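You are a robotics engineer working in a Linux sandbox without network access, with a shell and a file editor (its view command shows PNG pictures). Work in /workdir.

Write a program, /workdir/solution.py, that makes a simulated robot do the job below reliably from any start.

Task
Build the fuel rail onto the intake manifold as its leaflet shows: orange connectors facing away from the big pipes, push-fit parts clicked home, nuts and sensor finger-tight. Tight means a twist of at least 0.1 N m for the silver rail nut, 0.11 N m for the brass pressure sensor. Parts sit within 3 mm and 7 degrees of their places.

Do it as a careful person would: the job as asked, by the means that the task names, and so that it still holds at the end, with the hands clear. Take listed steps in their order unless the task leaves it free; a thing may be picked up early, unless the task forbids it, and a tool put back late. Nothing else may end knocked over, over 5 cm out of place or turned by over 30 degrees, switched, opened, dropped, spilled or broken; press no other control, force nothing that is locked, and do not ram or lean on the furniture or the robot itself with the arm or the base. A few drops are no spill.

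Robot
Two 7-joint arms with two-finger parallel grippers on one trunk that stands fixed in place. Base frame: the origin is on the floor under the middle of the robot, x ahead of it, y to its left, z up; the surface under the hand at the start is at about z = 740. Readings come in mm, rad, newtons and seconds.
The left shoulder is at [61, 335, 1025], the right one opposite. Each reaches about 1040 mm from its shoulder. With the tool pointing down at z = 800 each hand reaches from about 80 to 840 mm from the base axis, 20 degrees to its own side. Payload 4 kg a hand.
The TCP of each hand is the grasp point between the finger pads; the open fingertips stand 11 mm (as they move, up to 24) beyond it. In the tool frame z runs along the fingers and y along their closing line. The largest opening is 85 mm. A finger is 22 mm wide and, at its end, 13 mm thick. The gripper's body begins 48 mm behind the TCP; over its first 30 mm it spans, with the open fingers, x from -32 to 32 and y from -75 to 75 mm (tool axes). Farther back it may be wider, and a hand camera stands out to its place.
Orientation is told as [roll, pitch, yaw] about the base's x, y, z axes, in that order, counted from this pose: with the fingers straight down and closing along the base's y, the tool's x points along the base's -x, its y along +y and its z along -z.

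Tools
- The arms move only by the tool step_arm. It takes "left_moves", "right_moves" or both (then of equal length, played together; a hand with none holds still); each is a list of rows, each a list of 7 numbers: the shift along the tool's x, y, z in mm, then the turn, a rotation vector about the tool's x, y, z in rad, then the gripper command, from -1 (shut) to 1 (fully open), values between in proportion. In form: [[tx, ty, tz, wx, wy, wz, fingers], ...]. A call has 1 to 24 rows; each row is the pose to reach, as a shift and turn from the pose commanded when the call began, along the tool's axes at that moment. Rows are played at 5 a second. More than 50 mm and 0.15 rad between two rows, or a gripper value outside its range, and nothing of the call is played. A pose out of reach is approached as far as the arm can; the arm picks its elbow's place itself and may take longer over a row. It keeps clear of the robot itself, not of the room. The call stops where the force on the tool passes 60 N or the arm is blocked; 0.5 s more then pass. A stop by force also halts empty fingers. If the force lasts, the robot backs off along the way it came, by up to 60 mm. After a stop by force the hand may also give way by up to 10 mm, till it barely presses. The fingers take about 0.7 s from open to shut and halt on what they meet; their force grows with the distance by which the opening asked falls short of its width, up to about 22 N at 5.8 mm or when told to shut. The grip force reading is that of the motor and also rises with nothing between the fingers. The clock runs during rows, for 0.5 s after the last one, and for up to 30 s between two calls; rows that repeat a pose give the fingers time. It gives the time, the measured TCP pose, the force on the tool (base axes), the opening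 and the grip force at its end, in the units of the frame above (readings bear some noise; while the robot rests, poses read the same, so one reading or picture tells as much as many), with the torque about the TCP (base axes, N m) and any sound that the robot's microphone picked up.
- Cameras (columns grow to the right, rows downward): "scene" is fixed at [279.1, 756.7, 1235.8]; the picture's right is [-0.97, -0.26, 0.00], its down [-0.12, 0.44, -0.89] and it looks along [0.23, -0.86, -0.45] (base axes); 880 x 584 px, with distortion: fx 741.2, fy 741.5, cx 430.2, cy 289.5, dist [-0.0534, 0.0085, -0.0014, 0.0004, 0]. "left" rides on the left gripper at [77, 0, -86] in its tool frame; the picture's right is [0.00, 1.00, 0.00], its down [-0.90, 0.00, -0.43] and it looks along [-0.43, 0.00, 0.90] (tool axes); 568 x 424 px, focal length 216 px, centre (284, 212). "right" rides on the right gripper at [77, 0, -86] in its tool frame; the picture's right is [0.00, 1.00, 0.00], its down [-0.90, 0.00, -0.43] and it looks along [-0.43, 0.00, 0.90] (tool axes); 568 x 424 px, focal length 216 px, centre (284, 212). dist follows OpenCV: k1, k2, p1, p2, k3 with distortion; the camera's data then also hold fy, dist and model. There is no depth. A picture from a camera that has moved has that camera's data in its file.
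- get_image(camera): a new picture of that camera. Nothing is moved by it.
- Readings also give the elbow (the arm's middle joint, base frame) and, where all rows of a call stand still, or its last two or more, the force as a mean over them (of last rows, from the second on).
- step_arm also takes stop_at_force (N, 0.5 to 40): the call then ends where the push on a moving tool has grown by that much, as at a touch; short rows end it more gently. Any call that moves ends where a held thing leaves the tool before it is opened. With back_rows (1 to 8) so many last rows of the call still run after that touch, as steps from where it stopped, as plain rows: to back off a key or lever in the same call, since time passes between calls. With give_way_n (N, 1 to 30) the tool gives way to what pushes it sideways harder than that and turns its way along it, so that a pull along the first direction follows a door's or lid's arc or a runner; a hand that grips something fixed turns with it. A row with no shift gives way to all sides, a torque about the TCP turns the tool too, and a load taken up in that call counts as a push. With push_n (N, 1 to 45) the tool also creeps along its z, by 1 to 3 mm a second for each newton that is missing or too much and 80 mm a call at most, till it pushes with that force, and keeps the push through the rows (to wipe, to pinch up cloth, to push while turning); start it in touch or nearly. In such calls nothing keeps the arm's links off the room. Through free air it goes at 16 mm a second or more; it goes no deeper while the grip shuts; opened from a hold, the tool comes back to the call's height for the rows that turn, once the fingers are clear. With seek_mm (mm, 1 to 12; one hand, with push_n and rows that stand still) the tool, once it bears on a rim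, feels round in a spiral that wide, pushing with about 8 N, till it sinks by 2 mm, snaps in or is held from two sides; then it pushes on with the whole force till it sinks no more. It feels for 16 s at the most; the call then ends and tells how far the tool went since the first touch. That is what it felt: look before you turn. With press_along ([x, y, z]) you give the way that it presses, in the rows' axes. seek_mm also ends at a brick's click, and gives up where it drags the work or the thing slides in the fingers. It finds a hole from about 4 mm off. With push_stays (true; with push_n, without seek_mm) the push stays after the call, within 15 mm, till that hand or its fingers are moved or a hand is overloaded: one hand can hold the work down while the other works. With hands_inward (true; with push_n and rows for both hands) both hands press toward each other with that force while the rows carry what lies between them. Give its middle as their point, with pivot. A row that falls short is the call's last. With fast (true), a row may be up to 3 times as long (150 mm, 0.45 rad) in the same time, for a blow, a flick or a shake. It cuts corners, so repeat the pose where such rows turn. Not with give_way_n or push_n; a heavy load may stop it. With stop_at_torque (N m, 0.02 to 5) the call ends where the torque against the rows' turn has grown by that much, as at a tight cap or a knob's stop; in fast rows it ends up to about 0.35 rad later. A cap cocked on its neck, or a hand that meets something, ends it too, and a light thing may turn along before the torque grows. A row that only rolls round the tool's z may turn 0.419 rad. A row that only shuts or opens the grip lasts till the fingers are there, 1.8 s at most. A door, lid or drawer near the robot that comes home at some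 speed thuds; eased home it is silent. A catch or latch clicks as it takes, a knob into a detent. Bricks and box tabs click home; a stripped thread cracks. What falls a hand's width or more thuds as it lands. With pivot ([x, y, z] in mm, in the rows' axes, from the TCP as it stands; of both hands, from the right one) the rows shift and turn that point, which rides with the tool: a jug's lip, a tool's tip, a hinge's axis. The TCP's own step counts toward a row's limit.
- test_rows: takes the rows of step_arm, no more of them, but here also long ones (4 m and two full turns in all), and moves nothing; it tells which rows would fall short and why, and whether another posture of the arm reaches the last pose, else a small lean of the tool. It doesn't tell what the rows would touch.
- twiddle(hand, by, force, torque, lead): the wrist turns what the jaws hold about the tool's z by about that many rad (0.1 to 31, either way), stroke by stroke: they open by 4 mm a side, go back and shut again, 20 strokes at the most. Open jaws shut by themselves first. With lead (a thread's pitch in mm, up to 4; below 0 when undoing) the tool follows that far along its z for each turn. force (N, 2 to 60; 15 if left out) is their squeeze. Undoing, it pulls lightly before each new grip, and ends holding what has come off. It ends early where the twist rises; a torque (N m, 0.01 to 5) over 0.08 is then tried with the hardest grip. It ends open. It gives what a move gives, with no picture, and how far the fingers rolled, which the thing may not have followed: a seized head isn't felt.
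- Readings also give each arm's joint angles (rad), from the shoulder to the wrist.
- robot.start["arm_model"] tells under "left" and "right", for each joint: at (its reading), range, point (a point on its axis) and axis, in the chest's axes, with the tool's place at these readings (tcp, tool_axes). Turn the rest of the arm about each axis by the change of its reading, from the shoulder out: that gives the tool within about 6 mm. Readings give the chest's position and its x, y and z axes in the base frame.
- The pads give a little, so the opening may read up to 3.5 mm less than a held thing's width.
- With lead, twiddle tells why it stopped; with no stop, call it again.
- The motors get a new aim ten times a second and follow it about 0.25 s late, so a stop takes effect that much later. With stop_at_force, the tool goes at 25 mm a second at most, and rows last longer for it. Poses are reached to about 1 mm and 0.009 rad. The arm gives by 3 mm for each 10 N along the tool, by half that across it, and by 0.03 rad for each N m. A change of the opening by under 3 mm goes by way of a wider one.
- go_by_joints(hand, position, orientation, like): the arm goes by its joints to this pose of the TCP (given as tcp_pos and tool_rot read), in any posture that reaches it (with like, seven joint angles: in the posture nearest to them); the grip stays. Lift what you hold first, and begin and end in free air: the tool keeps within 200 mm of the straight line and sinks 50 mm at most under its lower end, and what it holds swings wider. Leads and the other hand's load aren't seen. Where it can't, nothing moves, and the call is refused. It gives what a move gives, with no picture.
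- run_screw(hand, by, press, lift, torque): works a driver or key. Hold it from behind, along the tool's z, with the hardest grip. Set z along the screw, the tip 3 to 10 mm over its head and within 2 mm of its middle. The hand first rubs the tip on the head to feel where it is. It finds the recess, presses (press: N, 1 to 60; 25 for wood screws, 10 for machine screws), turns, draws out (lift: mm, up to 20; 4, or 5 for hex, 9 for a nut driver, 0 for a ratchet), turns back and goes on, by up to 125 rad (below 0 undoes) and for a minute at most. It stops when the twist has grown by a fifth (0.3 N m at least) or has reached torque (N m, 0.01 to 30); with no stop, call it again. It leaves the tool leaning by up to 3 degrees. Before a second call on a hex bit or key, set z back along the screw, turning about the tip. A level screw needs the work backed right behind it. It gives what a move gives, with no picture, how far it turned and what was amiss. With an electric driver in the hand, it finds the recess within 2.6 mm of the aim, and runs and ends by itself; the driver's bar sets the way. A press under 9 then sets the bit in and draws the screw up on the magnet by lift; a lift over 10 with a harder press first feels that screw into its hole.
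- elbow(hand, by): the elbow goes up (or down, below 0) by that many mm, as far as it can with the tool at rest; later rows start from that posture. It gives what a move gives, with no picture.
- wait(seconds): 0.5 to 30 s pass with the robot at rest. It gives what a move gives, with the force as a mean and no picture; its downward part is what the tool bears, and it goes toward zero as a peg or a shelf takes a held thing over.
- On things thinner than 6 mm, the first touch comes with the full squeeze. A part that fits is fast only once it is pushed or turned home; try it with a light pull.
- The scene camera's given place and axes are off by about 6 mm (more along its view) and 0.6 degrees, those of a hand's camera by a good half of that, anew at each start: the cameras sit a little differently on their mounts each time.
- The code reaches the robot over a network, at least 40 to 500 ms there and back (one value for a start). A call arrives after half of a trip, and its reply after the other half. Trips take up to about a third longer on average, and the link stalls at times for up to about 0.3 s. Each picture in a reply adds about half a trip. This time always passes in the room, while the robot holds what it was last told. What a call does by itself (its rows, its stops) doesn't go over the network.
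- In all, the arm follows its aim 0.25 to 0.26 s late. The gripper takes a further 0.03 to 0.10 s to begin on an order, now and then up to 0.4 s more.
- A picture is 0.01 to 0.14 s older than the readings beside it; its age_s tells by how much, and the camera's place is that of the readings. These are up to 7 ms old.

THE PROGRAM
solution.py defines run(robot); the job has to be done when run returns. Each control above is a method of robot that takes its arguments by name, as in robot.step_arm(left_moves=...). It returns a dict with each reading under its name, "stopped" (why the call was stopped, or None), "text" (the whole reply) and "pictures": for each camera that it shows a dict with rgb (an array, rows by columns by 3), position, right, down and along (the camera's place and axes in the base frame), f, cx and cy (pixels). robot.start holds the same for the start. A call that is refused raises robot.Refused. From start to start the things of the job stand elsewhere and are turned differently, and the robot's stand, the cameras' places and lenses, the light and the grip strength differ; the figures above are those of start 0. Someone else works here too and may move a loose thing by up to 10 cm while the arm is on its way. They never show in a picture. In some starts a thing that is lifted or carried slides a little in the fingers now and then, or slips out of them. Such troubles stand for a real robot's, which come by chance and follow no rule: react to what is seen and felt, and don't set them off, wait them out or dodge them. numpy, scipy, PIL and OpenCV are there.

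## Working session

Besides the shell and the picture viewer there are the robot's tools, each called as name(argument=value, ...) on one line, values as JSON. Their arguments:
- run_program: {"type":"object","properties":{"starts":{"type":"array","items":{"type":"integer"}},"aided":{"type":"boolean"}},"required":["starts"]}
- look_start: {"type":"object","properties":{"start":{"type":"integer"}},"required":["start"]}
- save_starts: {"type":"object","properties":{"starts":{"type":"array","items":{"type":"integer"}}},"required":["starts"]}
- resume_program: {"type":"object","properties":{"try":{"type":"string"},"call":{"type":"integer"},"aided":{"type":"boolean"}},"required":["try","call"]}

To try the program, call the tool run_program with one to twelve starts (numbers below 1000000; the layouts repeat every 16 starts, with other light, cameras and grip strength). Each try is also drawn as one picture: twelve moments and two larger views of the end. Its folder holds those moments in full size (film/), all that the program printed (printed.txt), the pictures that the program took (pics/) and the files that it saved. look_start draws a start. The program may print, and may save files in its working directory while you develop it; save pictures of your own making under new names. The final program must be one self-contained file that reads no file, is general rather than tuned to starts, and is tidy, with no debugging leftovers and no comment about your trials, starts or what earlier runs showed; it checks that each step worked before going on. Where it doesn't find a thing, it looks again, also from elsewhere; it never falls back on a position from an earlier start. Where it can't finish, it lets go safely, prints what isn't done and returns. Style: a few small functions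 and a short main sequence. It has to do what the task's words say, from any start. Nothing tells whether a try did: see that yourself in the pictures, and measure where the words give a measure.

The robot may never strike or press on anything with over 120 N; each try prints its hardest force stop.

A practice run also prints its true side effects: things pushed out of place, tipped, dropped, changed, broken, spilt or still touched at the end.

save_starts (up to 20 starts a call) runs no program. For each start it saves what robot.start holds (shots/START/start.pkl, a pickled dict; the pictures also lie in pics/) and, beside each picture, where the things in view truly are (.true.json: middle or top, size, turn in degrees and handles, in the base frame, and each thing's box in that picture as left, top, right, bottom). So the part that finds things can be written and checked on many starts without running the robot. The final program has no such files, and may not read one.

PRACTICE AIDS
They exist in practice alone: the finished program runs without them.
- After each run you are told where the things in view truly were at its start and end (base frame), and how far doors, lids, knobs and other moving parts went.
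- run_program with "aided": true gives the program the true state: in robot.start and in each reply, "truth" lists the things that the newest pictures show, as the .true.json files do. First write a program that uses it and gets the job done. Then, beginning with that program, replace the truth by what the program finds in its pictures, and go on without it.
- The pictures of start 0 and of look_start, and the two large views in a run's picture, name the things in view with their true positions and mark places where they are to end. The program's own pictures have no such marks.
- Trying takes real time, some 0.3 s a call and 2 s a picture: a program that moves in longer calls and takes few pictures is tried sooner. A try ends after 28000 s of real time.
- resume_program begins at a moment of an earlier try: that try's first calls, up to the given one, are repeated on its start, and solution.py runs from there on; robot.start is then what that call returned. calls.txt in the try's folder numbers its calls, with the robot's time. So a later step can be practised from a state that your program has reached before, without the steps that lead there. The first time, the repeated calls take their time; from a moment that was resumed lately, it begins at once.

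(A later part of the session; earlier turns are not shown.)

```bash
cd /workdir && cat src/f_plan.py src/g_bench.py
```

```text
# ---------------------------------------------------------------- planning grasps

Thing = namedtuple("Thing", "kind pose")
Move = namedtuple("Move", "arm hold width goal tightness")
TURNS = np.arange(24) * pi / 12
SPUN = frames("z", TURNS[:, None])
SPARE, TOUCHING, BACK = 8, 20, frame((0, 0, -35))


def is_toppled(thing):
    return thing.kind == "rail" and tilt(thing.pose) > 0.3


def awkwardness(tools, thing):
    """The cost of a hand's slant; infinite if it leans too far or closes too steeply for the thing."""
    lean, cant, most = pi - tilt(tools), abs(tools[..., 2, 1]), 0.8 if is_toppled(thing) else 0.55
    return np.where((lean < 1.1) & (cant < most), 0.5 * lean + 0.4 * lean ** 2 + 2 * cant, np.inf)


def before(pose, by=25):
    """From where the fingers slide in to a grasp: as nearly from above as the plane of the pads allows."""
    way = pose[2, :3] * (1, 0, 1)
    return pose @ frame(by * way / norm(way))


def cheapest(costs, surcharge):
    """The index with about the least cost plus surcharge, or None, and that sum. Works out few surcharges."""
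    best, least = None, TOUCHING
    for index in np.argsort(costs):
        if costs[index] + 0.1 >= least:
            break
        if (total := costs[index] + surcharge(index)) < least:
            best, least = index, total
    return best, least


def even_terms(thing):
    """Evenly spaced grasps, as rows of: which grip, spin round it, lean, and shift along and into the pads."""
    rows = []
    for rank, (spot, _, _, spins) in enumerate(GRIPS[thing.kind]):
        x, y = (thing.pose @ spot)[2, :2]
        rows += product([rank], spins or np.arctan2(y, x) + TURNS, TURNS, (0, -6, 6), [0])
    rows = np.array(rows)
    if is_toppled(thing):
        rows = np.vstack([rows[rows[:, 3] == 0] + step for step in product([0], (-0.09, 0, 0.09), [0], [0], (0, -5))])
    return rows[grasps(thing, rows)[2] < np.inf]


def grasps(thing, terms):
    """For rows of terms: the tool's poses in the thing's frame, the widths and the costs."""
    rank, spin, lean, along, into = terms.T
    spots, widths, depths = (np.array([grip[k] for grip in GRIPS[thing.kind]])[rank.astype(int)] for k in range(3))
    holds = spots @ frames("ZYX", np.c_[spin, lean, pi + 0 * spin])
    holds[:, :3, 3] += along[:, None] * holds[:, :3, 0] + (into + depths - fingertip(widths))[:, None] * holds[:, :3, 2]
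    return holds, widths, awkwardness(thing.pose @ holds, thing) + 0.3 * rank + 0.06 * np.hypot(along, into)


def rough_grasps(thing):
    """Grasps from above across a part's middle, whichever way it lies; given as by grasps()."""
    spot, leans, found = middle(*thing), (0, -0.2, 0.2, -0.45, 0.45), []
    for yaw, *lean, along, depth in product(TURNS, leans, leans, (0, -7, 7), (5, 2)):
        hold = inv(thing.pose) @ tool(spot, yaw, lean)
        x, y, z = apply(inv(hold), body(thing.kind)).T
        across = y[(abs(x - along) < 12) & (z < depth + 1)]
        width = min(2 * round(np.ptp(across) / 2 + 0.3), 76)
        hold = hold @ frame((along, (across.min() + across.max()) / 2, depth - fingertip(width)))
        found.append((hold, width, awkwardness(thing.pose @ hold, thing) + 0.06 * (abs(along) + width - 2 * depth)))
    return map(np.array, zip(*found))


class Planner:
    """Finds grasps that keep the hand clear of the solids, both where a thing is and where it goes."""

    def __init__(self, bench, solids):
        self.arms, self.failed = bench.arms, bench.failed_grasps
        self.relief, self.known = Relief(solids, bench.level, (0, 1, 2, 3, 5)), {}

    def tightness(self, pose, width):
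        """The cost of the lack of room round the open hand; over TOUCHING by how much of it would touch."""
        key = (*np.round(pose[:3] * [50, 50, 50, 3]).flat, width)
            for stride in (15, 1):
                lack = self.relief.lack(apply(pose, hand_skin(min(width + SPARE, 85))[::stride]))
                if lack[0].max() > 0:
                    break
            touch = (stride * lack[0].clip(0, 4).sum()) ** 0.5 / 4
            self.known[key] = TOUCHING + touch if touch else (1.5, 0.8, 0.4, 0.2, 0)[(lack[1:].max(1) < 0).sum()]

    def pick_cost(self, thing, hold, width):
        """The tightness of a grasp and of the way in to it, and more if one like it has just failed."""
        pose = thing.pose @ hold
        cost = self.tightness(pose, width)
        if cost < TOUCHING and abs(pose[2, 1]) > 0.05:
            cost = max(cost, self.tightness(before(pose), width))
        fouls = cost < TOUCHING and clearance(apply(inv(hold), body(thing.kind)), hand_model(width)[:6]) < -0.7
        alike = np.array([pose[:3, 1] @ failed[:3, 1] for failed in self.failed if apart(pose, failed) < 25])
        return cost + TOUCHING * fouls + (2 * alike ** 8 + alike ** 7).sum()

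    def difficulty(self, thing, terms):
        """The cost of the best of these grasps."""
        holds, widths, costs = grasps(thing, terms)
        return cheapest(costs, lambda k: self.pick_cost(thing, holds[k], widths[k]))[1]

    def options(self, thing):
        """Yields the terms of the even grasps if they will do, then with others bred from them."""
        brood = [even_terms(thing)]
        if is_toppled(thing) or thing.kind in PARTS and self.difficulty(thing, brood[0]) < 0.75:
            yield brood[0]
        has_spins = np.array([bool(grip[3]) for grip in GRIPS[thing.kind]])
        for size in (1, 1, 0.7, 0.7, 0.5, 0.3):
            costs = [cost + (cost < np.inf and self.pick_cost(thing, hold, width))
                     for hold, width, cost in zip(*grasps(thing, brood[-1]))]
            ranked, ranks = brood[-1][np.argsort(costs)], range(len(has_spins))
            terms = np.vstack([ranked[ranked[:, 0] == rank][:40 // len(ranks)] for rank in ranks]).repeat(10, 0)
            steps = size * DICE.normal(0, (0, 0.1, 0.1, 2, 2), terms.shape)
            steps[has_spins[terms[:, 0].astype(int)], 1] = 0
            brood.append((terms + steps).clip((0, -99, -99, -8.5, -3), (9, 99, 99, 8.5, 8)))
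        yield np.vstack(brood)

    def move(self, thing, terms, goals):
        """The easiest move of the thing to one of the goals by a grasp with some of these terms, or None."""
        firm = FIRM if thing.kind in PARTS else 1
        terms = terms[(terms[:, 0] < firm) | (abs(tilt(goals[0]) - tilt(thing.pose)) < 0.6)]
        return self.move_by(thing, *grasps(thing, terms), goals) if len(terms) else None

    def move_by(self, thing, holds, widths, costs, goals):
        @cache
        def at_start(pick):
            return self.pick_cost(thing, holds[pick], widths[pick])

        def at_both_ends(index):
            _, pick, goal = np.unravel_index(index, totals.shape)
            if at_start(pick) >= TOUCHING:
                return TOUCHING
            return at_start(pick) + max(self.tightness(ends[pick, goal] @ way, widths[pick]) for way in (frame(), BACK))

        ends = np.array(goals) @ holds[:, None]
        totals = np.array([(costs + arm.strain(thing.pose @ holds) + 0.1 * arm.is_parked())[:, None]
                           + awkwardness(ends, thing) + 0.5 * arm.strain(raised(ends, 30)) for arm in self.arms])
        best, _ = cheapest(totals.ravel(), at_both_ends)
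        if best is not None:
            side, pick, goal = np.unravel_index(best, totals.shape)
            return Move(self.arms[side], holds[pick], widths[pick], goals[goal], at_start(pick))


# ---------------------------------------------------------------- what lies where

RACK_VIEWS = [((-30, 45, 170), 0), ((0, 130, 150), -pi / 2), ((0, -40, 150), pi / 2), ((50, 45, 170), 0, (-0.4, 0)),
              ((-45, 45, 140), 0, (0.55, 0))]
SURVEY = {"left": [(-105, 60), (30, 60), (170, 80), (150, 250), (20, 250), (-105, 240)],
          "right": [(-105, -90), (30, -90), (170, -80), (130, -240), (20, -240), (-105, -240)]}


def pieces_of(things):
    return [piece for kind, pose in things for piece in placed(MODELS[kind], pose)]


def is_sure(kind, fit):
    """Whether a likeness is good enough; silver is common, so such things need more."""
    return fit > (0.4 if kind in ("nut", "rail") else 0.3)


class Bench:
    """Keeps track of the things by looking at them with the two hands."""

    def __init__(self, robot):
        self.arms = [Arm(robot, "left"), Arm(robot, "right")]
        self.pose, self.manifold, self.loose, self.fitted = frame((420, 50, 740)), None, [], []
        self.first_views, self.first_things, self.mistakes = [], [], []
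        self.failed_grasps, self.reliefs = [], {}

    @property
    def level(self):
        return self.pose[2, 3]

    def assembly(self):
        return MANIFOLD + pieces_of(self.fitted)

    def missing(self, kind):
        """The seats for this kind that are still empty."""
        return [frame(place) for place in STEPS[kind].seats
                if all(thing.kind != kind or norm(thing.pose[:3, 3] - place) > 5 for thing in self.fitted)]

    def count(self, sound):
        return sum(arm.heard.count(sound) for arm in self.arms)

    def unclicked(self):
        """How many of the fitted push-fit parts have been heard to pop out and not to snap in again."""
        return sum(STEPS[kind].fastening == "click" for kind, _ in self.fitted) - self.count("snap") + self.count("pop")

    def is_by_seat(self, thing):
        """Whether a loose thing is stuck on its way to a seat."""
        offsets = [(inv(self.manifold @ seat) @ thing.pose)[:3, 3] for seat in self.missing(thing.kind)]
        return any(norm(offset[:2]) < 8 and offset[2] > -4 for offset in offsets)

    def is_new(self, kind, pose):
        """Whether no thing of this kind, loose or fitted, is known to be there."""
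        known = self.loose + [Thing(thing.kind, self.manifold @ thing.pose) for thing in self.fitted]
        return all(other.kind != kind or norm(middle(kind, pose) - middle(*other)) > 10 for other in known)

    def but(self, *things):
        """The loose things other than these."""
        return [other for other in self.loose if all(other is not thing for thing in things)]

    def solids(self, *without):
        """The things and the fixtures. Till the manifold is found, a block stands for it."""
        if self.manifold is None:
            return placed([*FIXTURES, block(0, 285, -260, 260, 125)], self.pose)
        return placed(FIXTURES, self.pose) + placed(self.assembly(), self.manifold) + pieces_of(self.but(*without))

    def obstacles(self, *without):
        """The solids, and the neighbours' kit where no part lies in its place."""
        points = np.vstack([apply(pose, body(kind)) for kind, pose in self.loose] + [np.zeros(3)])
        kit = [piece for piece in placed(KIT, self.pose) if clearance(points, [piece]) > -3]
        return self.solids(*without) + kit

    def relief(self):
        """What the hands keep over on their way: all that is known, and room for unseen small parts."""
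        solids = self.obstacles()
        key = np.array([piece.pose for piece in solids]).tobytes()
        if key not in self.reliefs:
            self.reliefs = {key: Relief(solids, self.level + 40, [13])}
        return self.reliefs[key]

    def travel(self, arm, goal, *load):
        """Parks the other arm, then takes this one to the goal."""
        for other in self.arms:
            if other is not arm and not other.is_parked():
                other.travel(other.home, self.relief())
        arm.travel(goal, self.relief(), *load)

    def set_fingers(self, arm, opening):
        """Changes the empty hand's opening, high enough to touch nothing."""
        if opening != arm.opening and apart(free := arm.vantage(arm.aim, self.relief()), arm.aim) > 5:
            arm.go(free, step=25)
        arm.grip(opening)

    def look_from(self, arm, poses):
        """Pictures from the poses, each raised till the hand has room, or from as near as the arm gets."""
        views = []
        for pose in poses:
            with suppress(OutOfReach):
                self.travel(arm, arm.vantage(pose, self.relief()))
            views.append(arm.look())
        return views

    def calibrate(self):
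        """Finds the rack, and measures on it the bench's pose and how each camera sits."""
        views, holes = [], [(RACK_TOP, 5.5, [(0, y) for y in RACK_HOLES])]
        for spot in ((370, 100), (440, 220), (440, -20), (300, 100)):
            views += self.look_from(self.arms[0], [tool((*spot, 1000), 0)])
            found, score = find_by_holes(holes, views, self.pose, 0, 5, np.arange(-0.5, 0.5, 0.008))
            if score > 0.6:
                break
        else:
            raise Trouble("the rack was not found")
        self.pose = found
        for arm in self.arms:
            for shift in (0, 20, -20):
                views = self.look_from(arm, [self.pose @ frame((0, shift, 0)) @ tool(*terms) for terms in RACK_VIEWS])
                mount, pose, agreement = calibrate(views, self.pose)
                log("CALIBRATED", mount[:3, 3], pstr(pose), agreement)  #DEV
                if agreement > 0.6 and norm(mount[:3, 3]) < 20:
                    break
            else:
                raise Trouble(f"the {arm.side} camera could not be calibrated")
            arm.mount, self.pose = mount, pose

    def survey(self, offset=0):
        """Looks over the whole bench and finds anew all that is not fitted yet."""
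        views = []
        for arm in sorted(self.arms, key=Arm.is_parked):
            self.set_fingers(arm, 85)
            spots = np.add(SURVEY[arm.side], offset)
            views += self.look_from(arm, [self.pose @ tool((*spot, 165), 0) for spot in spots])
        self.find_manifold(views)
        self.loose = list(filter(self.is_by_seat, self.loose))
        if self.wanted("rail"):
            self.find_rail(views)
        for kind in filter(self.wanted, ("injector", "damper", "sensor", "spacer", "cap", "grommet", "nut")):
            self.find_parts(kind, views)
        self.loose.sort(key=lambda thing: -clearance(middle(*thing), placed(MANIFOLD, self.manifold)))
        if not self.first_views:
            self.first_views, self.first_things = views, list(self.loose)
        log("SURVEY", pstr(self.manifold), *(f"\n   {k} {pstr(p)}" for k, p in self.loose))  #DEV

    def wanted(self, kind):
        """How many of this kind are neither fitted nor found."""
        return len(self.missing(kind)) - sum(thing.kind == kind for thing in self.loose)

    def fit_manifold(self, pose, views, others=()):
        return refine(self.assembly(), pose, views, np.array([2, 2, 0.2, 0.001, 0.001, 0.02]), others=others)

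    def follow_manifold(self, views, others):
        """Takes up the little that the manifold has slid; `others` may hide it in part."""
        pose, agreement = self.fit_manifold(self.manifold, views, others)
        log("  manifold", (inv(self.manifold) @ pose)[:3, 3], 1000 * rotvec(inv(self.manifold) @ pose)[2], agreement)  #DEV
        if agreement < 0.35:
            raise Trouble("the manifold is not where it was")
        self.manifold = pose

    def find_manifold(self, views):
        pose, _ = find_by_holes([(52, 18, [(x, 42) for x in BOSSES])], views, self.pose, 0)
        poses = [pose, pose @ frame((0, 84, 0), (0, 0, pi))] + [self.manifold] * (self.manifold is not None)
        pose, agreement = fittest(self.fit_manifold(pose, views) for pose in poses)
        log("manifold agreement", agreement)  #DEV
        if agreement < 0.45:
            raise Trouble("the manifold was not found")
        self.manifold = pose

    def fit_rail(self, pose, views, slack=1):
        doubt, others = slack * np.array([2, 2, 1, 0.03, 0.005, 0.02]), placed(self.assembly(), self.manifold)
        return refine(RAIL, pose, views, doubt, others=others, reaches=(6,) * (slack > 1) + (4, 3, 2, 1.5))

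    def find_rail(self, views):
        holes = [(20, 5.6, [(x, 0) for x in PORTS]), (9.7, 4.5, [(x, STUD_Y) for x in STUDS])]
        pose, fit = fittest(self.fit_rail(find_by_holes(holes, views, self.pose, z)[0], views) for z in (22, 34))
        log("rail agreement", fit)  #DEV
        for guess in search_rail(views, self.pose, self.solids()) if fit < 0.55 else ():
            nearest = sorted(views, key=lambda view: norm(view.eye - guess[:3, 3]))[:5]
            pose, fit = fittest([(pose, fit), self.fit_rail(guess, nearest, 4)])
        log("rail search", fit)  #DEV
        if is_sure("rail", fit):
            self.loose.append(Thing("rail", pose))

    def locate(self, kind, spot, views, others, is_thorough=False):
        """The best pose and fit for a part at the spot, on the bench or on top of what is under it."""
        tops = [top for piece in others if (top := corners(piece)[:, 2].max()) < spot[2] + 10
                and clearance([*spot[:2], top], [piece]) < 2]
        levels = {self.level, max(tops, default=self.level)}
        pose, fit = fittest(locate(kind, spot, views, others, level, is_thorough) for level in levels)
        return pose, fit - 0.15 * (clearance(middle(kind, pose), placed(KIT, self.pose)) < 0)

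    def locate_by_seat(self, kind, seat, views, others):
        """The best pose and fit for a part at this seat, with an allowance for what the seat hides of it."""
        pose, fit = locate_by_seat(kind, self.manifold @ seat, views, others)
        return pose, fit + 0.1 * (kind == "nut")

    def discounted(self, kind, pose, fit):
        """The fit, less where a close look has found no such part, and none where a part is known or where
        something else looked as much like one in the first survey."""
        def count(things):
            return sum(thing.kind == kind and norm(middle(*thing) - spot) < 12 for thing in things)

        spot, solids = middle(kind, pose), self.solids(*self.loose)
        if not count(self.first_things) and (views := views_on(spot, self.first_views, solids)[:4]):
            log("     then", polish(kind, pose, views, near(spot, solids, 100), (1, 1, 1, 0.1, 0.1, 0.1))[1]) if fit > 0.22 else 0  #DEV
            if polish(kind, pose, views, near(spot, solids, 100), (1, 1, 1, 0.1, 0.1, 0.1))[1] > 0.65 * fit:
                return 0
        return self.is_new(kind, pose) * (fit - 0.1 * count(self.mistakes))

    def candidates(self, kind, views):
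        """Yields poses and fits for this kind: from the bench's top, the empty seats and the tops of the solids."""
        def is_free(spot):
            return (spot[0] > self.pose[0, 3] - 165 and clearance(spot, tried) > 6
                    and clearance(spot, solids) > (-6 if kind == "injector" else 1))

        def over(floor):
            for spots in patches(kind, views, floor):
                for spot in islice(filter(is_free, spots), 20):
                    pose, fit = self.locate(kind, spot, views, solids)
                    tried.extend(placed(PARTS[kind], pose) if fit > 0.4 else [box("", spot, (0, 0, 0))])
                    yield pose, fit

        solids, floor = self.solids(), floor_plan(self.pose, 0)
        tried = pieces_of(thing for thing in self.loose if thing.kind == kind)
        yield from over(floor)
        for seat in self.missing(kind):
            yield self.locate_by_seat(kind, seat, views, solids)
        bulky = self.solids(*(thing for thing in self.loose if thing.kind in PARTS))
        floor[..., 2] += Relief(bulky, self.level, [3]).lack(floor.reshape(-1, 3)).reshape(floor.shape[:2]) - 3
        yield from over(floor)

    def find_parts(self, kind, views):
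        """Adds the best likenesses of this kind to the loose things, as many as are still wanted."""
        found = []
        for pose, fit in self.candidates(kind, views):
            log("  candidate", kind, pstr(inv(self.pose) @ pose), fit) if fit > 0.22 else 0  #DEV
            found.append((pose, self.discounted(kind, pose, fit)))
            if sum(is_sure(kind, fit - 0.12) for _, fit in found) >= self.wanted(kind):
                break
        for pose, fit in sorted(found, key=lambda found: -found[1]):
            if is_sure(kind, fit + 0.08) and self.wanted(kind) and self.is_new(kind, pose):
                self.loose.append(Thing(kind, pose))
                log("  found", kind, fit)  #DEV

    def close_views(self, arm, spot, yaw):
        """Three pictures of the spot from near by, with the camera on a side that sees it."""
        def trio(index):
            above = tool((*spot[:2], max(spot[2] + 55, self.level + 80)), yaws[index])
            return [arm.vantage(above @ frame(shift), relief) for shift in ((0, -60, 0), (0, 60, 0), (30, 0, 0))]

        def drawback(index):
            return sum(2 * hidden(spot[None], apply(pose, CAMERA), solids)[0] + (pose[2, 3] - spot[2]) / 150 - 0.35
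                       for pose in trio(index))

        yaws, relief = yaw + TURNS[::3], self.relief()
        solids = [piece for piece in near(spot, self.solids(), 150) if clearance(spot, [piece]) > 4]
        twists = abs(wrap(yaws - arm.bearing(tool(spot, 0))))
        return self.look_from(arm, trio(cheapest(0.3 * abs(wrap(yaws - yaw)) + 9 * (twists > 2.6), drawback)[0]))

    def recognise(self, thing, views):
        """The thing's pose and fit in these views; it is sought afresh unless it is where it was."""
        kind, others = thing.kind, self.solids(thing)
        if kind == "rail":
            return self.fit_rail(thing.pose, views)
        spot = apply(thing.pose, PARTS[kind][0].pose[:3, 3])
        turn = 0.003 if kind != "injector" and abs(thing.pose[2, 2]) > 0.999 else 0.1
        pose, fit = polish(kind, thing.pose, views, near(spot, others, 100), (2, 2, 1, turn, turn, 0.2))
        if fit > 0.6:
            return pose, fit
        if self.is_by_seat(thing):
            seat = min(self.missing(kind), key=lambda seat: apart(self.manifold @ seat, thing.pose))
            return fittest([(pose, fit), self.locate_by_seat(kind, seat, views, others)])
        return fittest([(pose, fit - 0.01), self.locate(kind, spot, views, others, True)])

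    def examine(self, thing, arm, yaw):
        """Looks closely at a loose thing and its neighbours; returns the thing as it truly lies."""
        spot = middle(*thing)
        views = self.close_views(arm, spot, yaw)
        pose, fit = self.recognise(thing, views)
        if fit < 0.5:
            views += self.close_views(arm, spot, heading(arm.pose) + pi)
            pose, fit = self.recognise(thing, views)
        log("EXAMINE", thing.kind, pstr(thing.pose), "->", pstr(pose), fit)  #DEV
        self.loose = self.but(thing)
        if not is_sure(thing.kind, fit):
            self.mistakes.append(thing)
            raise Trouble(f"no {thing.kind} lies where one was seen")
        self.loose.append(Thing(thing.kind, pose))
        for index, other in enumerate(self.loose[:-1]):
            if other.kind != "rail" and clearance(spot, pieces_of([other])) < 30:
                pose, fit = self.recognise(other, views)
                self.loose[index] = Thing(other.kind, pose) if fit > 0.4 else other
                log("  neighbour", other.kind, pstr(other.pose), "->", pstr(pose), fit)  #DEV
        return self.loose[-1]

    def inspect(self, arm, kind, seat):
        """Looks for a thing on its seat, from more sides for an injector's turn or if it is not plainly there.
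        Adds it to the loose things as it is found, and tells whether it sits as it should."""
        def sight(views, heights):
            self.follow_manifold(views, pieces_of([thing]))
            poses, others = (raised(self.manifold @ seat, height) for height in heights), self.solids(thing)
            pose, fit = fittest(self.fit_rail(pose, views) if kind == "rail" else
                                polish(kind, pose, views, others, (0.4, 0.4, 2, 0.03, 0.03, 0.2)) for pose in poses)
            off = inv(self.manifold @ seat) @ pose
            log("CHECK", kind, len(views), pstr(off), fit, self.unclicked())  #DEV
            slant = norm(rotvec(off)) if kind in KEYED else tilt(off)
            return pose, fit > 0.25 and norm(off[:3, 3]) < 2.5 and slant < 0.075

        thing = Thing(kind, self.manifold @ seat)
        self.loose.append(thing)
        pose, sits = sight([arm.look()], [0])
        if not sits or kind == "injector":
            views = self.close_views(arm, middle(*thing), np.arctan2(-self.manifold[1, 1], -self.manifold[0, 1]))
            pose, sits = sight(views, range(0, STEPS[kind].entry + 3, 3))
        self.loose[-1] = Thing(kind, pose)
        return sits
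```

```bash
cd /workdir && cat src/h_job.py src/dev_log.py
```

```text
# ---------------------------------------------------------------- routes

def rail_places(bench, thing, roll):
    """Free places along the bench for the rail at this roll, the nearest first; a toppled one may turn round."""
    yaws = np.copysign(pi / 2, thing.pose[1, 0]) * np.array([1, -1][:1 + is_toppled(thing)])
    turns, solids = frames("ZX", [(yaw, roll) for yaw in yaws]), bench.obstacles(thing)
    height = -apply(turns[0], body("rail"))[:, 2].min()
    spots = product((-60, 230, 242), range(-60, 61, 30), [height])
    poses = sorted((bench.pose @ frame(spot) @ turn for spot in spots for turn in turns),
                   key=lambda pose: apart(pose, thing.pose))
    return [pose for pose in poses if clearance(apply(pose, body("rail")), solids) > 2.5]


def free_places(bench, solids):
    """Three roomy places in front of the rack."""
    spots, places = apply(bench.pose, list(product((-85, -65), range(-190, 220, 20), [5]))), []
    merit = distances(spots, solids).min(0).clip(None, 60) - abs(spots[:, 1]) / 20
    for _ in range(3):
        places.append(spots[merit.argmax(), :2])
        merit[norm(spots[:, :2] - places[-1], axis=1) < 90] = -np.inf
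    return places


def stopovers(bench, thing):
    """Groups of poses for putting a thing down on the way: upright ones first, then lying ones."""
    kind, solids = thing.kind, bench.obstacles(thing)
    if kind == "rail":
        return [[pose] for pose in rail_places(bench, thing, 0)]
    places, rolls = free_places(bench, solids), (0, pi) if kind == "injector" else TURNS
    groups = [[(*place, yaw, 0, 0) for yaw in TURNS] for place in places if kind != "injector"]
    groups += [[(*place, yaw, RESTS[kind][-1], roll) for roll in rolls]
               for place in places for yaw in pi / 4 * np.array([2, 6, 3, 5])]
    groups = [resting(kind, np.array(group), bench.level) for group in groups]
    groups = [group for group in groups if clearance(apply(group[0], body(kind)), solids) > 8]
    holes = [bench.pose @ frame((0, y, RACK_TOP - 10)) for y in RACK_HOLES if kind == "injector"]
    rack = [hole @ turn for hole in holes if clearance(apply(hole, (0, 0, 55)), solids) > 15 for turn in SPUN[::2]]
    return [rack] + groups if rack else groups


def effort(moves):
    return sum(move.tightness + 0.3 for move in moves) if moves else np.inf


def is_roomy(moves):
    return moves and max(move.tightness for move in moves) < 0.5


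def chain(planner, thing, terms, stages, limit):
    """The moves of least effort, if it is below the limit, that take a thing through the stages, each of
    which is a choice of groups of poses."""
    best, (groups, *later) = [], stages
    if thing.kind in KEYED and not later:
        terms = terms[terms[:, 0] == 0]
    for goals in groups:
        if is_roomy(best) or limit < 0.3 * len(stages):
            break
        if move := planner.move(thing, terms, goals):
            there = Thing(thing.kind, move.goal)
            rest = later and chain(planner, there, even_terms(there), later, limit - effort([move]))
            if len(rest) == len(later) and effort([move, *rest]) < limit:
                best, limit = [move, *rest], effort([move, *rest]) - 0.15
    return best


def route(bench, thing):
    """The moves that bring a thing to a seat with the least effort, or none."""
    if is_toppled(thing):
        return righting(bench, thing)
    turns = SPUN[:1] if thing.kind in KEYED else SPUN
    seats = [[bench.manifold @ seat @ turn for seat in bench.missing(thing.kind) for turn in turns]]
    planner, stops, best = Planner(bench, bench.obstacles(thing)), stopovers(bench, thing), []
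    lying = [group for group in stops if tilt(group[0]) > 0.1]
    for terms in planner.options(thing):
        for stages in ([seats], [stops, seats], [lying, stops, seats]):
            best = chain(planner, thing, terms, stages, effort(best) - 0.15) or best
            if is_roomy(best):
                return best
    return best


def righting(bench, thing):
    """The moves that bring a toppled rail nearer to upright, if need be by way of a roomier place; or none."""
    planner = Planner(bench, bench.obstacles(thing))
    rolls = RIGHTING_ROLLS if tilt(thing.pose) > 1.75 else RIGHTING_ROLLS[:2]
    better = [places for roll in rolls if (places := rail_places(bench, thing, roll))]
    roomier = [[pose] for roll in TOPPLED_ROLLS for pose in rail_places(bench, thing, roll)]
    plans = (chain(planner, thing, terms, stages, np.inf)
             for terms in planner.options(thing) for stages in ([better], [roomier, better]))
    return next(filter(None, plans), [])


def salvage(bench, thing):
    """A move that takes a part to a free place just as it lies, or None."""
    solids, lowest = bench.obstacles(thing), apply(thing.pose, body(thing.kind))[:, 2].min()
    attitude = frame(-np.r_[middle(*thing)[:2], lowest - bench.level]) @ thing.pose
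    goals = [frame((*place, 0)) @ turn @ attitude for place in free_places(bench, solids) for turn in SPUN[::4]]
    goals = [goal for goal in goals if clearance(apply(goal, body(thing.kind)), solids) > 8]
    return Planner(bench, solids).move_by(thing, *rough_grasps(thing), goals) if goals else None


def aside(bench, thing):
    """A move that takes a thing to a stopover, or None."""
    planner = Planner(bench, bench.obstacles(thing))
    groups = [group for group in stopovers(bench, thing) if apart(group[0], thing.pose) > 50]
    moves = (planner.move(thing, terms, group) for terms in planner.options(thing) for group in groups)
    return next(filter(None, moves), None)


def difficulty(bench, thing, solids):
    planner = Planner(bench, solids)
    return planner.difficulty(thing, next(planner.options(thing)))


def blockers(bench, thing):
    """The loose parts without which the thing would be much easier to take, the nearest first."""
    def gap(other):
        return distances(apply(thing.pose, body(thing.kind)), pieces_of([other])).min()

    close = sorted((other for other in bench.but(thing) if other.kind in PARTS and gap(other) < 60), key=gap)
    aim = difficulty(bench, thing, bench.obstacles(thing)) - 0.7
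    if not close or difficulty(bench, thing, bench.obstacles(thing, *close)) > aim:
        return []
    return [other for other in close if difficulty(bench, thing, bench.obstacles(thing, other)) < aim] or close


# ---------------------------------------------------------------- handling

# Rounds of small sideways offsets at which a thing is tried in its hole.
NUDGES = [[(0, 0)] * 2 + [(r * np.cos(a), r * np.sin(a)) for a in np.arange(count) * 2 * pi / count + r]
          for r, count in ((0.9, 4), (1.7, 7), (2.6, 9))]


def take(bench, thing, move):
    """Picks the thing up; returns its pose in the tool's frame."""
    arm, at = move.arm, thing.pose @ move.hold
    log("TAKE", thing.kind, arm.side, move.width, "lean", np.degrees(pi - tilt(at)), np.degrees(pi - tilt(move.goal @ move.hold)), "T", move.tightness, pstr(move.goal))  #DEV
    bench.set_fingers(arm, min(move.width + SPARE, 85))
    bench.travel(arm, raised(before(at), 20))
    arm.go(before(at), before(at, 8), step=5, stop_at_force=4)
    if arm.feel(at, 4, 2) > 2.5:
        raise Trouble(f"the fingers met something beside the {thing.kind}")
    arm.grip(0)
    if not move.width - 5 < arm.width < move.width + 2.5:
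        raise Trouble(f"the fingers did not shut on the {thing.kind}")
    held = inv(move.hold)
    held[[0, 2], 3] += (inv(arm.pose) @ at)[[0, 2], 3]
    if arm.feel(raised(arm.aim, 30), 15) < -8:
        raise Trouble(f"the {thing.kind} is stuck")
    bench.loose = bench.but(thing)
    return held


def draw_in(bench, arm, load):
    """Brings a load from near the front edge in over the bench, before it is carried far or high."""
    inner = bench.pose[0, 3] - 40
    if (offset := inner - apply(arm.aim, load)[:, 0].mean()) > 20:
        upright = tool(arm.aim[:3, 3] + (offset, 0, 0), heading(arm.aim))
        bench.travel(arm, arm.vantage(upright, bench.relief(), load), load)


def carry(bench, arm, kind, held, pose):
    """Brings the held thing to the pose and looks at it; returns how it sits in the fingers by then."""
    width = arm.width
    bench.travel(arm, pose @ inv(held), apply(held, body(kind)))
    if arm.width < max(width - 5, 4):
        raise Trouble(f"the {kind} slipped out")
    view = arm.look()
    about = frame(apply(arm.pose, (0, 0, 18)), rotvec(arm.pose))
    doubt = np.array([1, 1, 1, 0.03, 0.02, 0.02] if kind == "rail" else [0.5, 0.1, 4, 0.005, 0.08, 0.005])
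    seen, agreement = refine(MODELS[kind], arm.pose @ held, [view], doubt, about, view.hand[:8], (6, 4, 2, 1.5))
    change = inv(about) @ seen @ inv(arm.pose @ held) @ about
    log("  inhand", change[:3, 3], np.degrees(rotvec(change)), agreement)  #DEV
    is_in_full_view = kind in KEYED and held[2, 2] < -0.9
    has_slid = norm(change[:3, 3]) > 2 or norm(rotvec(change)) > 0.08
    return inv(arm.pose) @ seen if (is_in_full_view or has_slid) and agreement > 0.35 else held, view


def enter(bench, arm, kind, held, pose, entry, inside, pace=1.5):
    """Brings the held thing to `entry` above the pose and lowers it, pecking round until it gets below
    `inside`. Returns the tool's pose for where it went in."""
    is_seat = bench.is_by_seat(Thing(kind, pose))
    for nudges in NUDGES:
        held, view = carry(bench, arm, kind, held, raised(pose, entry + 8))
        if is_seat:
            seat = inv(bench.manifold) @ pose
            bench.follow_manifold([view], view.hand[:8] + placed(MODELS[kind], arm.pose @ held))
            pose = bench.manifold @ seat
        height = entry
        for nudge in nudges:
            goal = frame((*nudge, 0)) @ pose @ inv(held)
            arm.go(raised(goal, height + 2))
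            height = arm.feel(raised(goal, -1), 3, pace) - 1
            log("  peck", np.array(nudge), height, (arm.pose @ held - pose)[:2, 3])  #DEV
            if height < inside:
                return goal
            arm.go(raised(arm.aim, 3))
    raise Trouble(f"the {kind} found no way in")


def let_go(arm, width):
    arm.grip(min(width + SPARE, 85))
    arm.feel(arm.aim @ BACK, 10)


def put_down(bench, kind, held, move):
    """Puts the held thing down; an injector in the rack then drops to the bottom of its hole."""
    entry = Relief(bench.obstacles(), bench.level, [1]).lack(apply(move.goal, body(kind))).max(initial=2)
    enter(bench, move.arm, kind, held, move.goal, entry, 6)
    let_go(move.arm, move.width)
    thing = Thing(kind, move.goal.copy())
    if kind == "injector" and tilt(thing.pose) < 0.1 and not bench.is_by_seat(thing):
        thing.pose[2, 3] = bench.level + RACK_TOP - 22
    bench.loose.append(thing)


def press(bench, thing, forces):
    """Pushes on a seated part with the shut fingertips, with each force in turn till something snaps in.
    An injector under the rail is pushed by its connector, towards its foot."""
    spots = [frame((0, 0, body(thing.kind)[:, 2].max()))]
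    if thing.kind == "injector" and not bench.missing("rail"):
        spots = [frame((0, -19, 58), (lean, 0, 0)) @ frame((0, -out, 0)) for lean in (0.4, 0.25) for out in (4, 7)]
    ends = np.vstack([thing.pose @ spot @ SPUN[::2] @ frame((0, 0, fingertip(0)), (pi, 0, 0)) for spot in spots])
    costs = np.array([arm.strain(ends) + 0.1 * arm.is_parked() + np.arange(len(ends)) / 60 for arm in bench.arms])
    planner, snaps = Planner(bench, bench.obstacles()), bench.count("snap")
    best, _ = cheapest(costs.ravel(), lambda k: planner.tightness(ends[k % len(ends)] @ frame((0, 0, -6)), 0))
    log("PRESS", thing.kind, pstr(thing.pose), best, _)  #DEV
    if best is not None:
        arm, end = bench.arms[best // len(ends)], ends[best % len(ends)]
        bench.set_fingers(arm, 0)
        bench.travel(arm, end @ frame((0, 0, -20)))
        arm.feel(end @ frame((0, 0, -4)), 3)
        for force in forces:
            if bench.count("snap") == snaps:
                arm.feel(end @ frame((0, 0, 15)), force, 1)
                log("  press", force, arm.pose[2, 3] - end[2, 3], bench.unclicked())  #DEV
        arm.go(end @ frame((0, 0, -20)))


def secure(bench):
    """Presses the push-fit parts, gently at first, till those that have popped out have snapped in again."""
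    for force, (kind, seat) in product((6, 9, 12, 12), bench.fitted):
        if STEPS[kind].fastening == "click" and bench.unclicked() > 0:
            press(bench, Thing(kind, bench.manifold @ seat), [force])


def screw(arm, kind, pose, height):
    """Turns the part, which stands this high over its seat, by its flats; tells whether it came tight."""
    spot, width, depth, _ = GRIPS[kind][0]
    at = tool(apply(pose @ spot, (0, 0, fingertip(width) - depth)), arm.bearing(arm.pose))
    arm.grip(width + SPARE)
    if tilt(arm.pose) < pi - 0.1:
        arm.go(raised(arm.aim, 25), raised(at, height + 25))
    for stint in range(4):
        arm.feel(raised(at, max(height - stint * 4 * PITCH, 3)), 5)
        if arm.twiddle(4 * 2 * pi):
            log("  tight at", arm.pose[2, 3] - at[2, 3])  #DEV
            return True
    return False


def install(bench, kind, held, move):
    """Fits the held thing to its seat and checks that it is there and fast."""
    arm, (_, *way_in, fastening), seat = move.arm, STEPS[kind], inv(bench.manifold) @ move.goal
    snaps = bench.count("snap")
    goal = enter(bench, arm, kind, held, move.goal, *way_in)
    is_fast = fastening != "thread" or screw(arm, kind, bench.manifold @ seat, arm.pose[2, 3] - goal[2, 3])
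    for force in (8, 12):
        if fastening == "click" and bench.count("snap") == snaps:
            arm.feel(raised(goal, -6), force, 1.5)
            log("  push", arm.pose[2, 3] - goal[2, 3])  #DEV
    let_go(arm, move.width)
    if fastening == "click" and bench.count("snap") == snaps:
        bench.loose.append(Thing(kind, bench.manifold @ seat))
        press(bench, bench.loose[-1], (18, 28, 40))
        bench.loose.pop()
        is_fast = bench.count("snap") > snaps
    if not (bench.inspect(arm, kind, seat) and is_fast):
        raise Trouble(f"the {kind} is not home")
    bench.loose.pop()
    bench.fitted.append(Thing(kind, seat))


def transfer(bench, thing, move, finish):
    """Takes a thing and finishes the move with it. If that fails, the thing is put back and the grasp is marked."""
    bench.failed_grasps.append(thing.pose @ move.hold)
    held = take(bench, thing, move)
    try:
        draw_in(bench, move.arm, apply(held, body(thing.kind)))
        finish(bench, thing.kind, held, move)
    except Trouble:
        if move.arm.is_holding():
            move.arm.feel(raised(move.arm.aim, 30), 25)
            put_down(bench, thing.kind, held, move._replace(goal=thing.pose))
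        raise
    bench.failed_grasps = []


def set_aside(bench, thing):
    """Moves a thing to a stopover; tells whether there was a way."""
    move = aside(bench, thing)
    if move:
        thing = bench.examine(thing, move.arm, heading(thing.pose @ move.hold))
        move = aside(bench, thing)
    if move:
        log("ASIDE", thing.kind)  #DEV
        transfer(bench, thing, move, put_down)
    return bool(move)


# ---------------------------------------------------------------- the job

def make_room(bench):
    """Sets aside a part that would be hard to get at when its turn comes; tells whether there was one."""
    built = []
    for kind, step in STEPS.items():
        built += pieces_of((kind, bench.manifold @ frame(place)) for place in step.seats)
        for thing in bench.loose:
            if thing.kind == kind != "rail" and near(middle(*thing), built, 130):
                later = difficulty(bench, thing, bench.obstacles(*bench.loose) + built)
                if later > 0.9 and later > difficulty(bench, thing, bench.obstacles(thing)) + 0.6:
                    return set_aside(bench, thing)
    return False


def advance(bench, kind):
    """Makes the next move towards fitting a part of this kind; tells whether any is still missing."""
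    things = [thing for thing in reversed(bench.loose) if thing.kind == kind]
    if not things:
        raise Trouble(f"no {kind} is in sight")
    plans = ((thing, route(bench, thing)) for thing in sorted(things, key=lambda thing: tilt(thing.pose) > 0.3))
    thing, moves = next((plan for plan in plans if plan[1]), (things[0], None))
    arm = moves[0].arm if moves else bench.arms[int(thing.pose[1, 3] < 0)]
    thing = bench.examine(thing, arm, heading(thing.pose @ moves[0].hold) if moves else 0)
    moves = route(bench, thing)
    if (not moves or moves[0].tightness > 0.5) and any(set_aside(bench, other) for other in blockers(bench, thing)):
        return True
    move = moves[0] if moves else kind in PARTS and (aside(bench, thing) or salvage(bench, thing))
    if not move:
        raise Trouble(f"there is no way to move the {kind}")
    transfer(bench, thing, move, install if bench.is_by_seat(Thing(kind, move.goal)) else put_down)
    if is_toppled(Thing(kind, move.goal)):
        bench.survey()
    return bool(bench.missing(kind))


def free_hands(bench):
    """Lowers what a hand still holds till it touches, lets go and draws back."""
    for arm in bench.arms:
        if arm.is_holding():
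            arm.go(raised(arm.aim, bench.level - arm.pose[2, 3]), step=5, stop_at_force=3)
        if not arm.is_parked():
            arm.grip(min(arm.width + SPARE, 85))
            arm.go(arm.aim @ BACK, step=5, stop_at_force=10)


def repeat(bench, step, *arguments):
    """Repeats a step while it has more to do, looking the bench over again after each setback."""
    setbacks, is_in_doubt = 0, False
    for _ in range(40):
        try:
            if is_in_doubt:
                free_hands(bench)
                bench.survey(25 * (-1) ** setbacks)
            is_in_doubt = False
            if not step(bench, *arguments):
                return
        except Trouble as trouble:
            setbacks, is_in_doubt = setbacks + 1, True
            log("TROUBLE", trouble)  #DEV
            if setbacks > 7:
                raise
    raise Trouble("the work made no headway")


def run(robot):
    bench = Bench(robot)
    try:
        bench.calibrate()
        repeat(bench, Bench.survey)
        repeat(bench, make_room)
        for kind in STEPS:
            repeat(bench, advance, kind)
            repeat(bench, secure)
        if bench.unclicked() > 0:
            print("Not done: a push-fit part has popped out and was not heard to click home again.")
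    except Trouble as trouble:
        print(f"Stopped: {trouble}. Not fitted:", ", ".join(kind for kind in STEPS for _ in bench.missing(kind)))
        with suppress(Trouble):
            free_hands(bench)
    for arm in bench.arms:
        with suppress(Trouble):
            bench.travel(arm, arm.home)
import pickle, time
J7=[0]; LOG=open('log.txt','w',buffering=1); JOINTS=open('joints.txt','w',buffering=1); CALLS=[0]; TAG=['']
def log(*a): print(*[np.round(x,2).tolist() if isinstance(x,np.ndarray) else round(float(x),3) if isinstance(x,(float,np.floating)) else x for x in a],file=LOG)
def pstr(T): return '[%.1f %.1f %.1f] tilt %.1f yaw %.1f'%(*T[:3,3],np.degrees(tilt(T)),np.degrees(np.arctan2(T[1,0],T[0,0])))
def log_reply(s,r):
    k=s.side+'_'; CALLS[0]+=1
    ex={a:b for a,b in r.items() if not(a.startswith(('stopped in','left_','right_','chest')) or 'joints allow' in a or a in('text','pictures','truth','t','arm_model')) and b is not None}
    t=tool_terms(s.pose)
    log('  #%d'%(CALLS[0]-2),s.side[0],r['t'],'[%.1f %.1f %.1f] h%.2f'%tuple(t[:4]),'l%.2f,%.2f'%tuple(t[4:]) if norm(t[4:])>.015 else '','w',s.width,'F',r[k+'contact_force'],*(('M',r[k+'moment']) if J7[0] else ('Mz',r[k+'moment'][2])),ex or '')
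    print(CALLS[0]-2,s.sign,*s.pose[:3].ravel().round(3),*r[k+'joint angles'],*r[k+'elbow'],file=JOINTS)
def log_view(s,pic):
    CALLS[0]+=1
    pickle.dump(dict(pic=pic,pose=s.pose,w=s.width,mount=s.mount,side=s.side),open('v%04d.pkl'%(CALLS[0]-2),'wb'))
    log('  #%d'%(CALLS[0]-2),'look',s.side[0])
```

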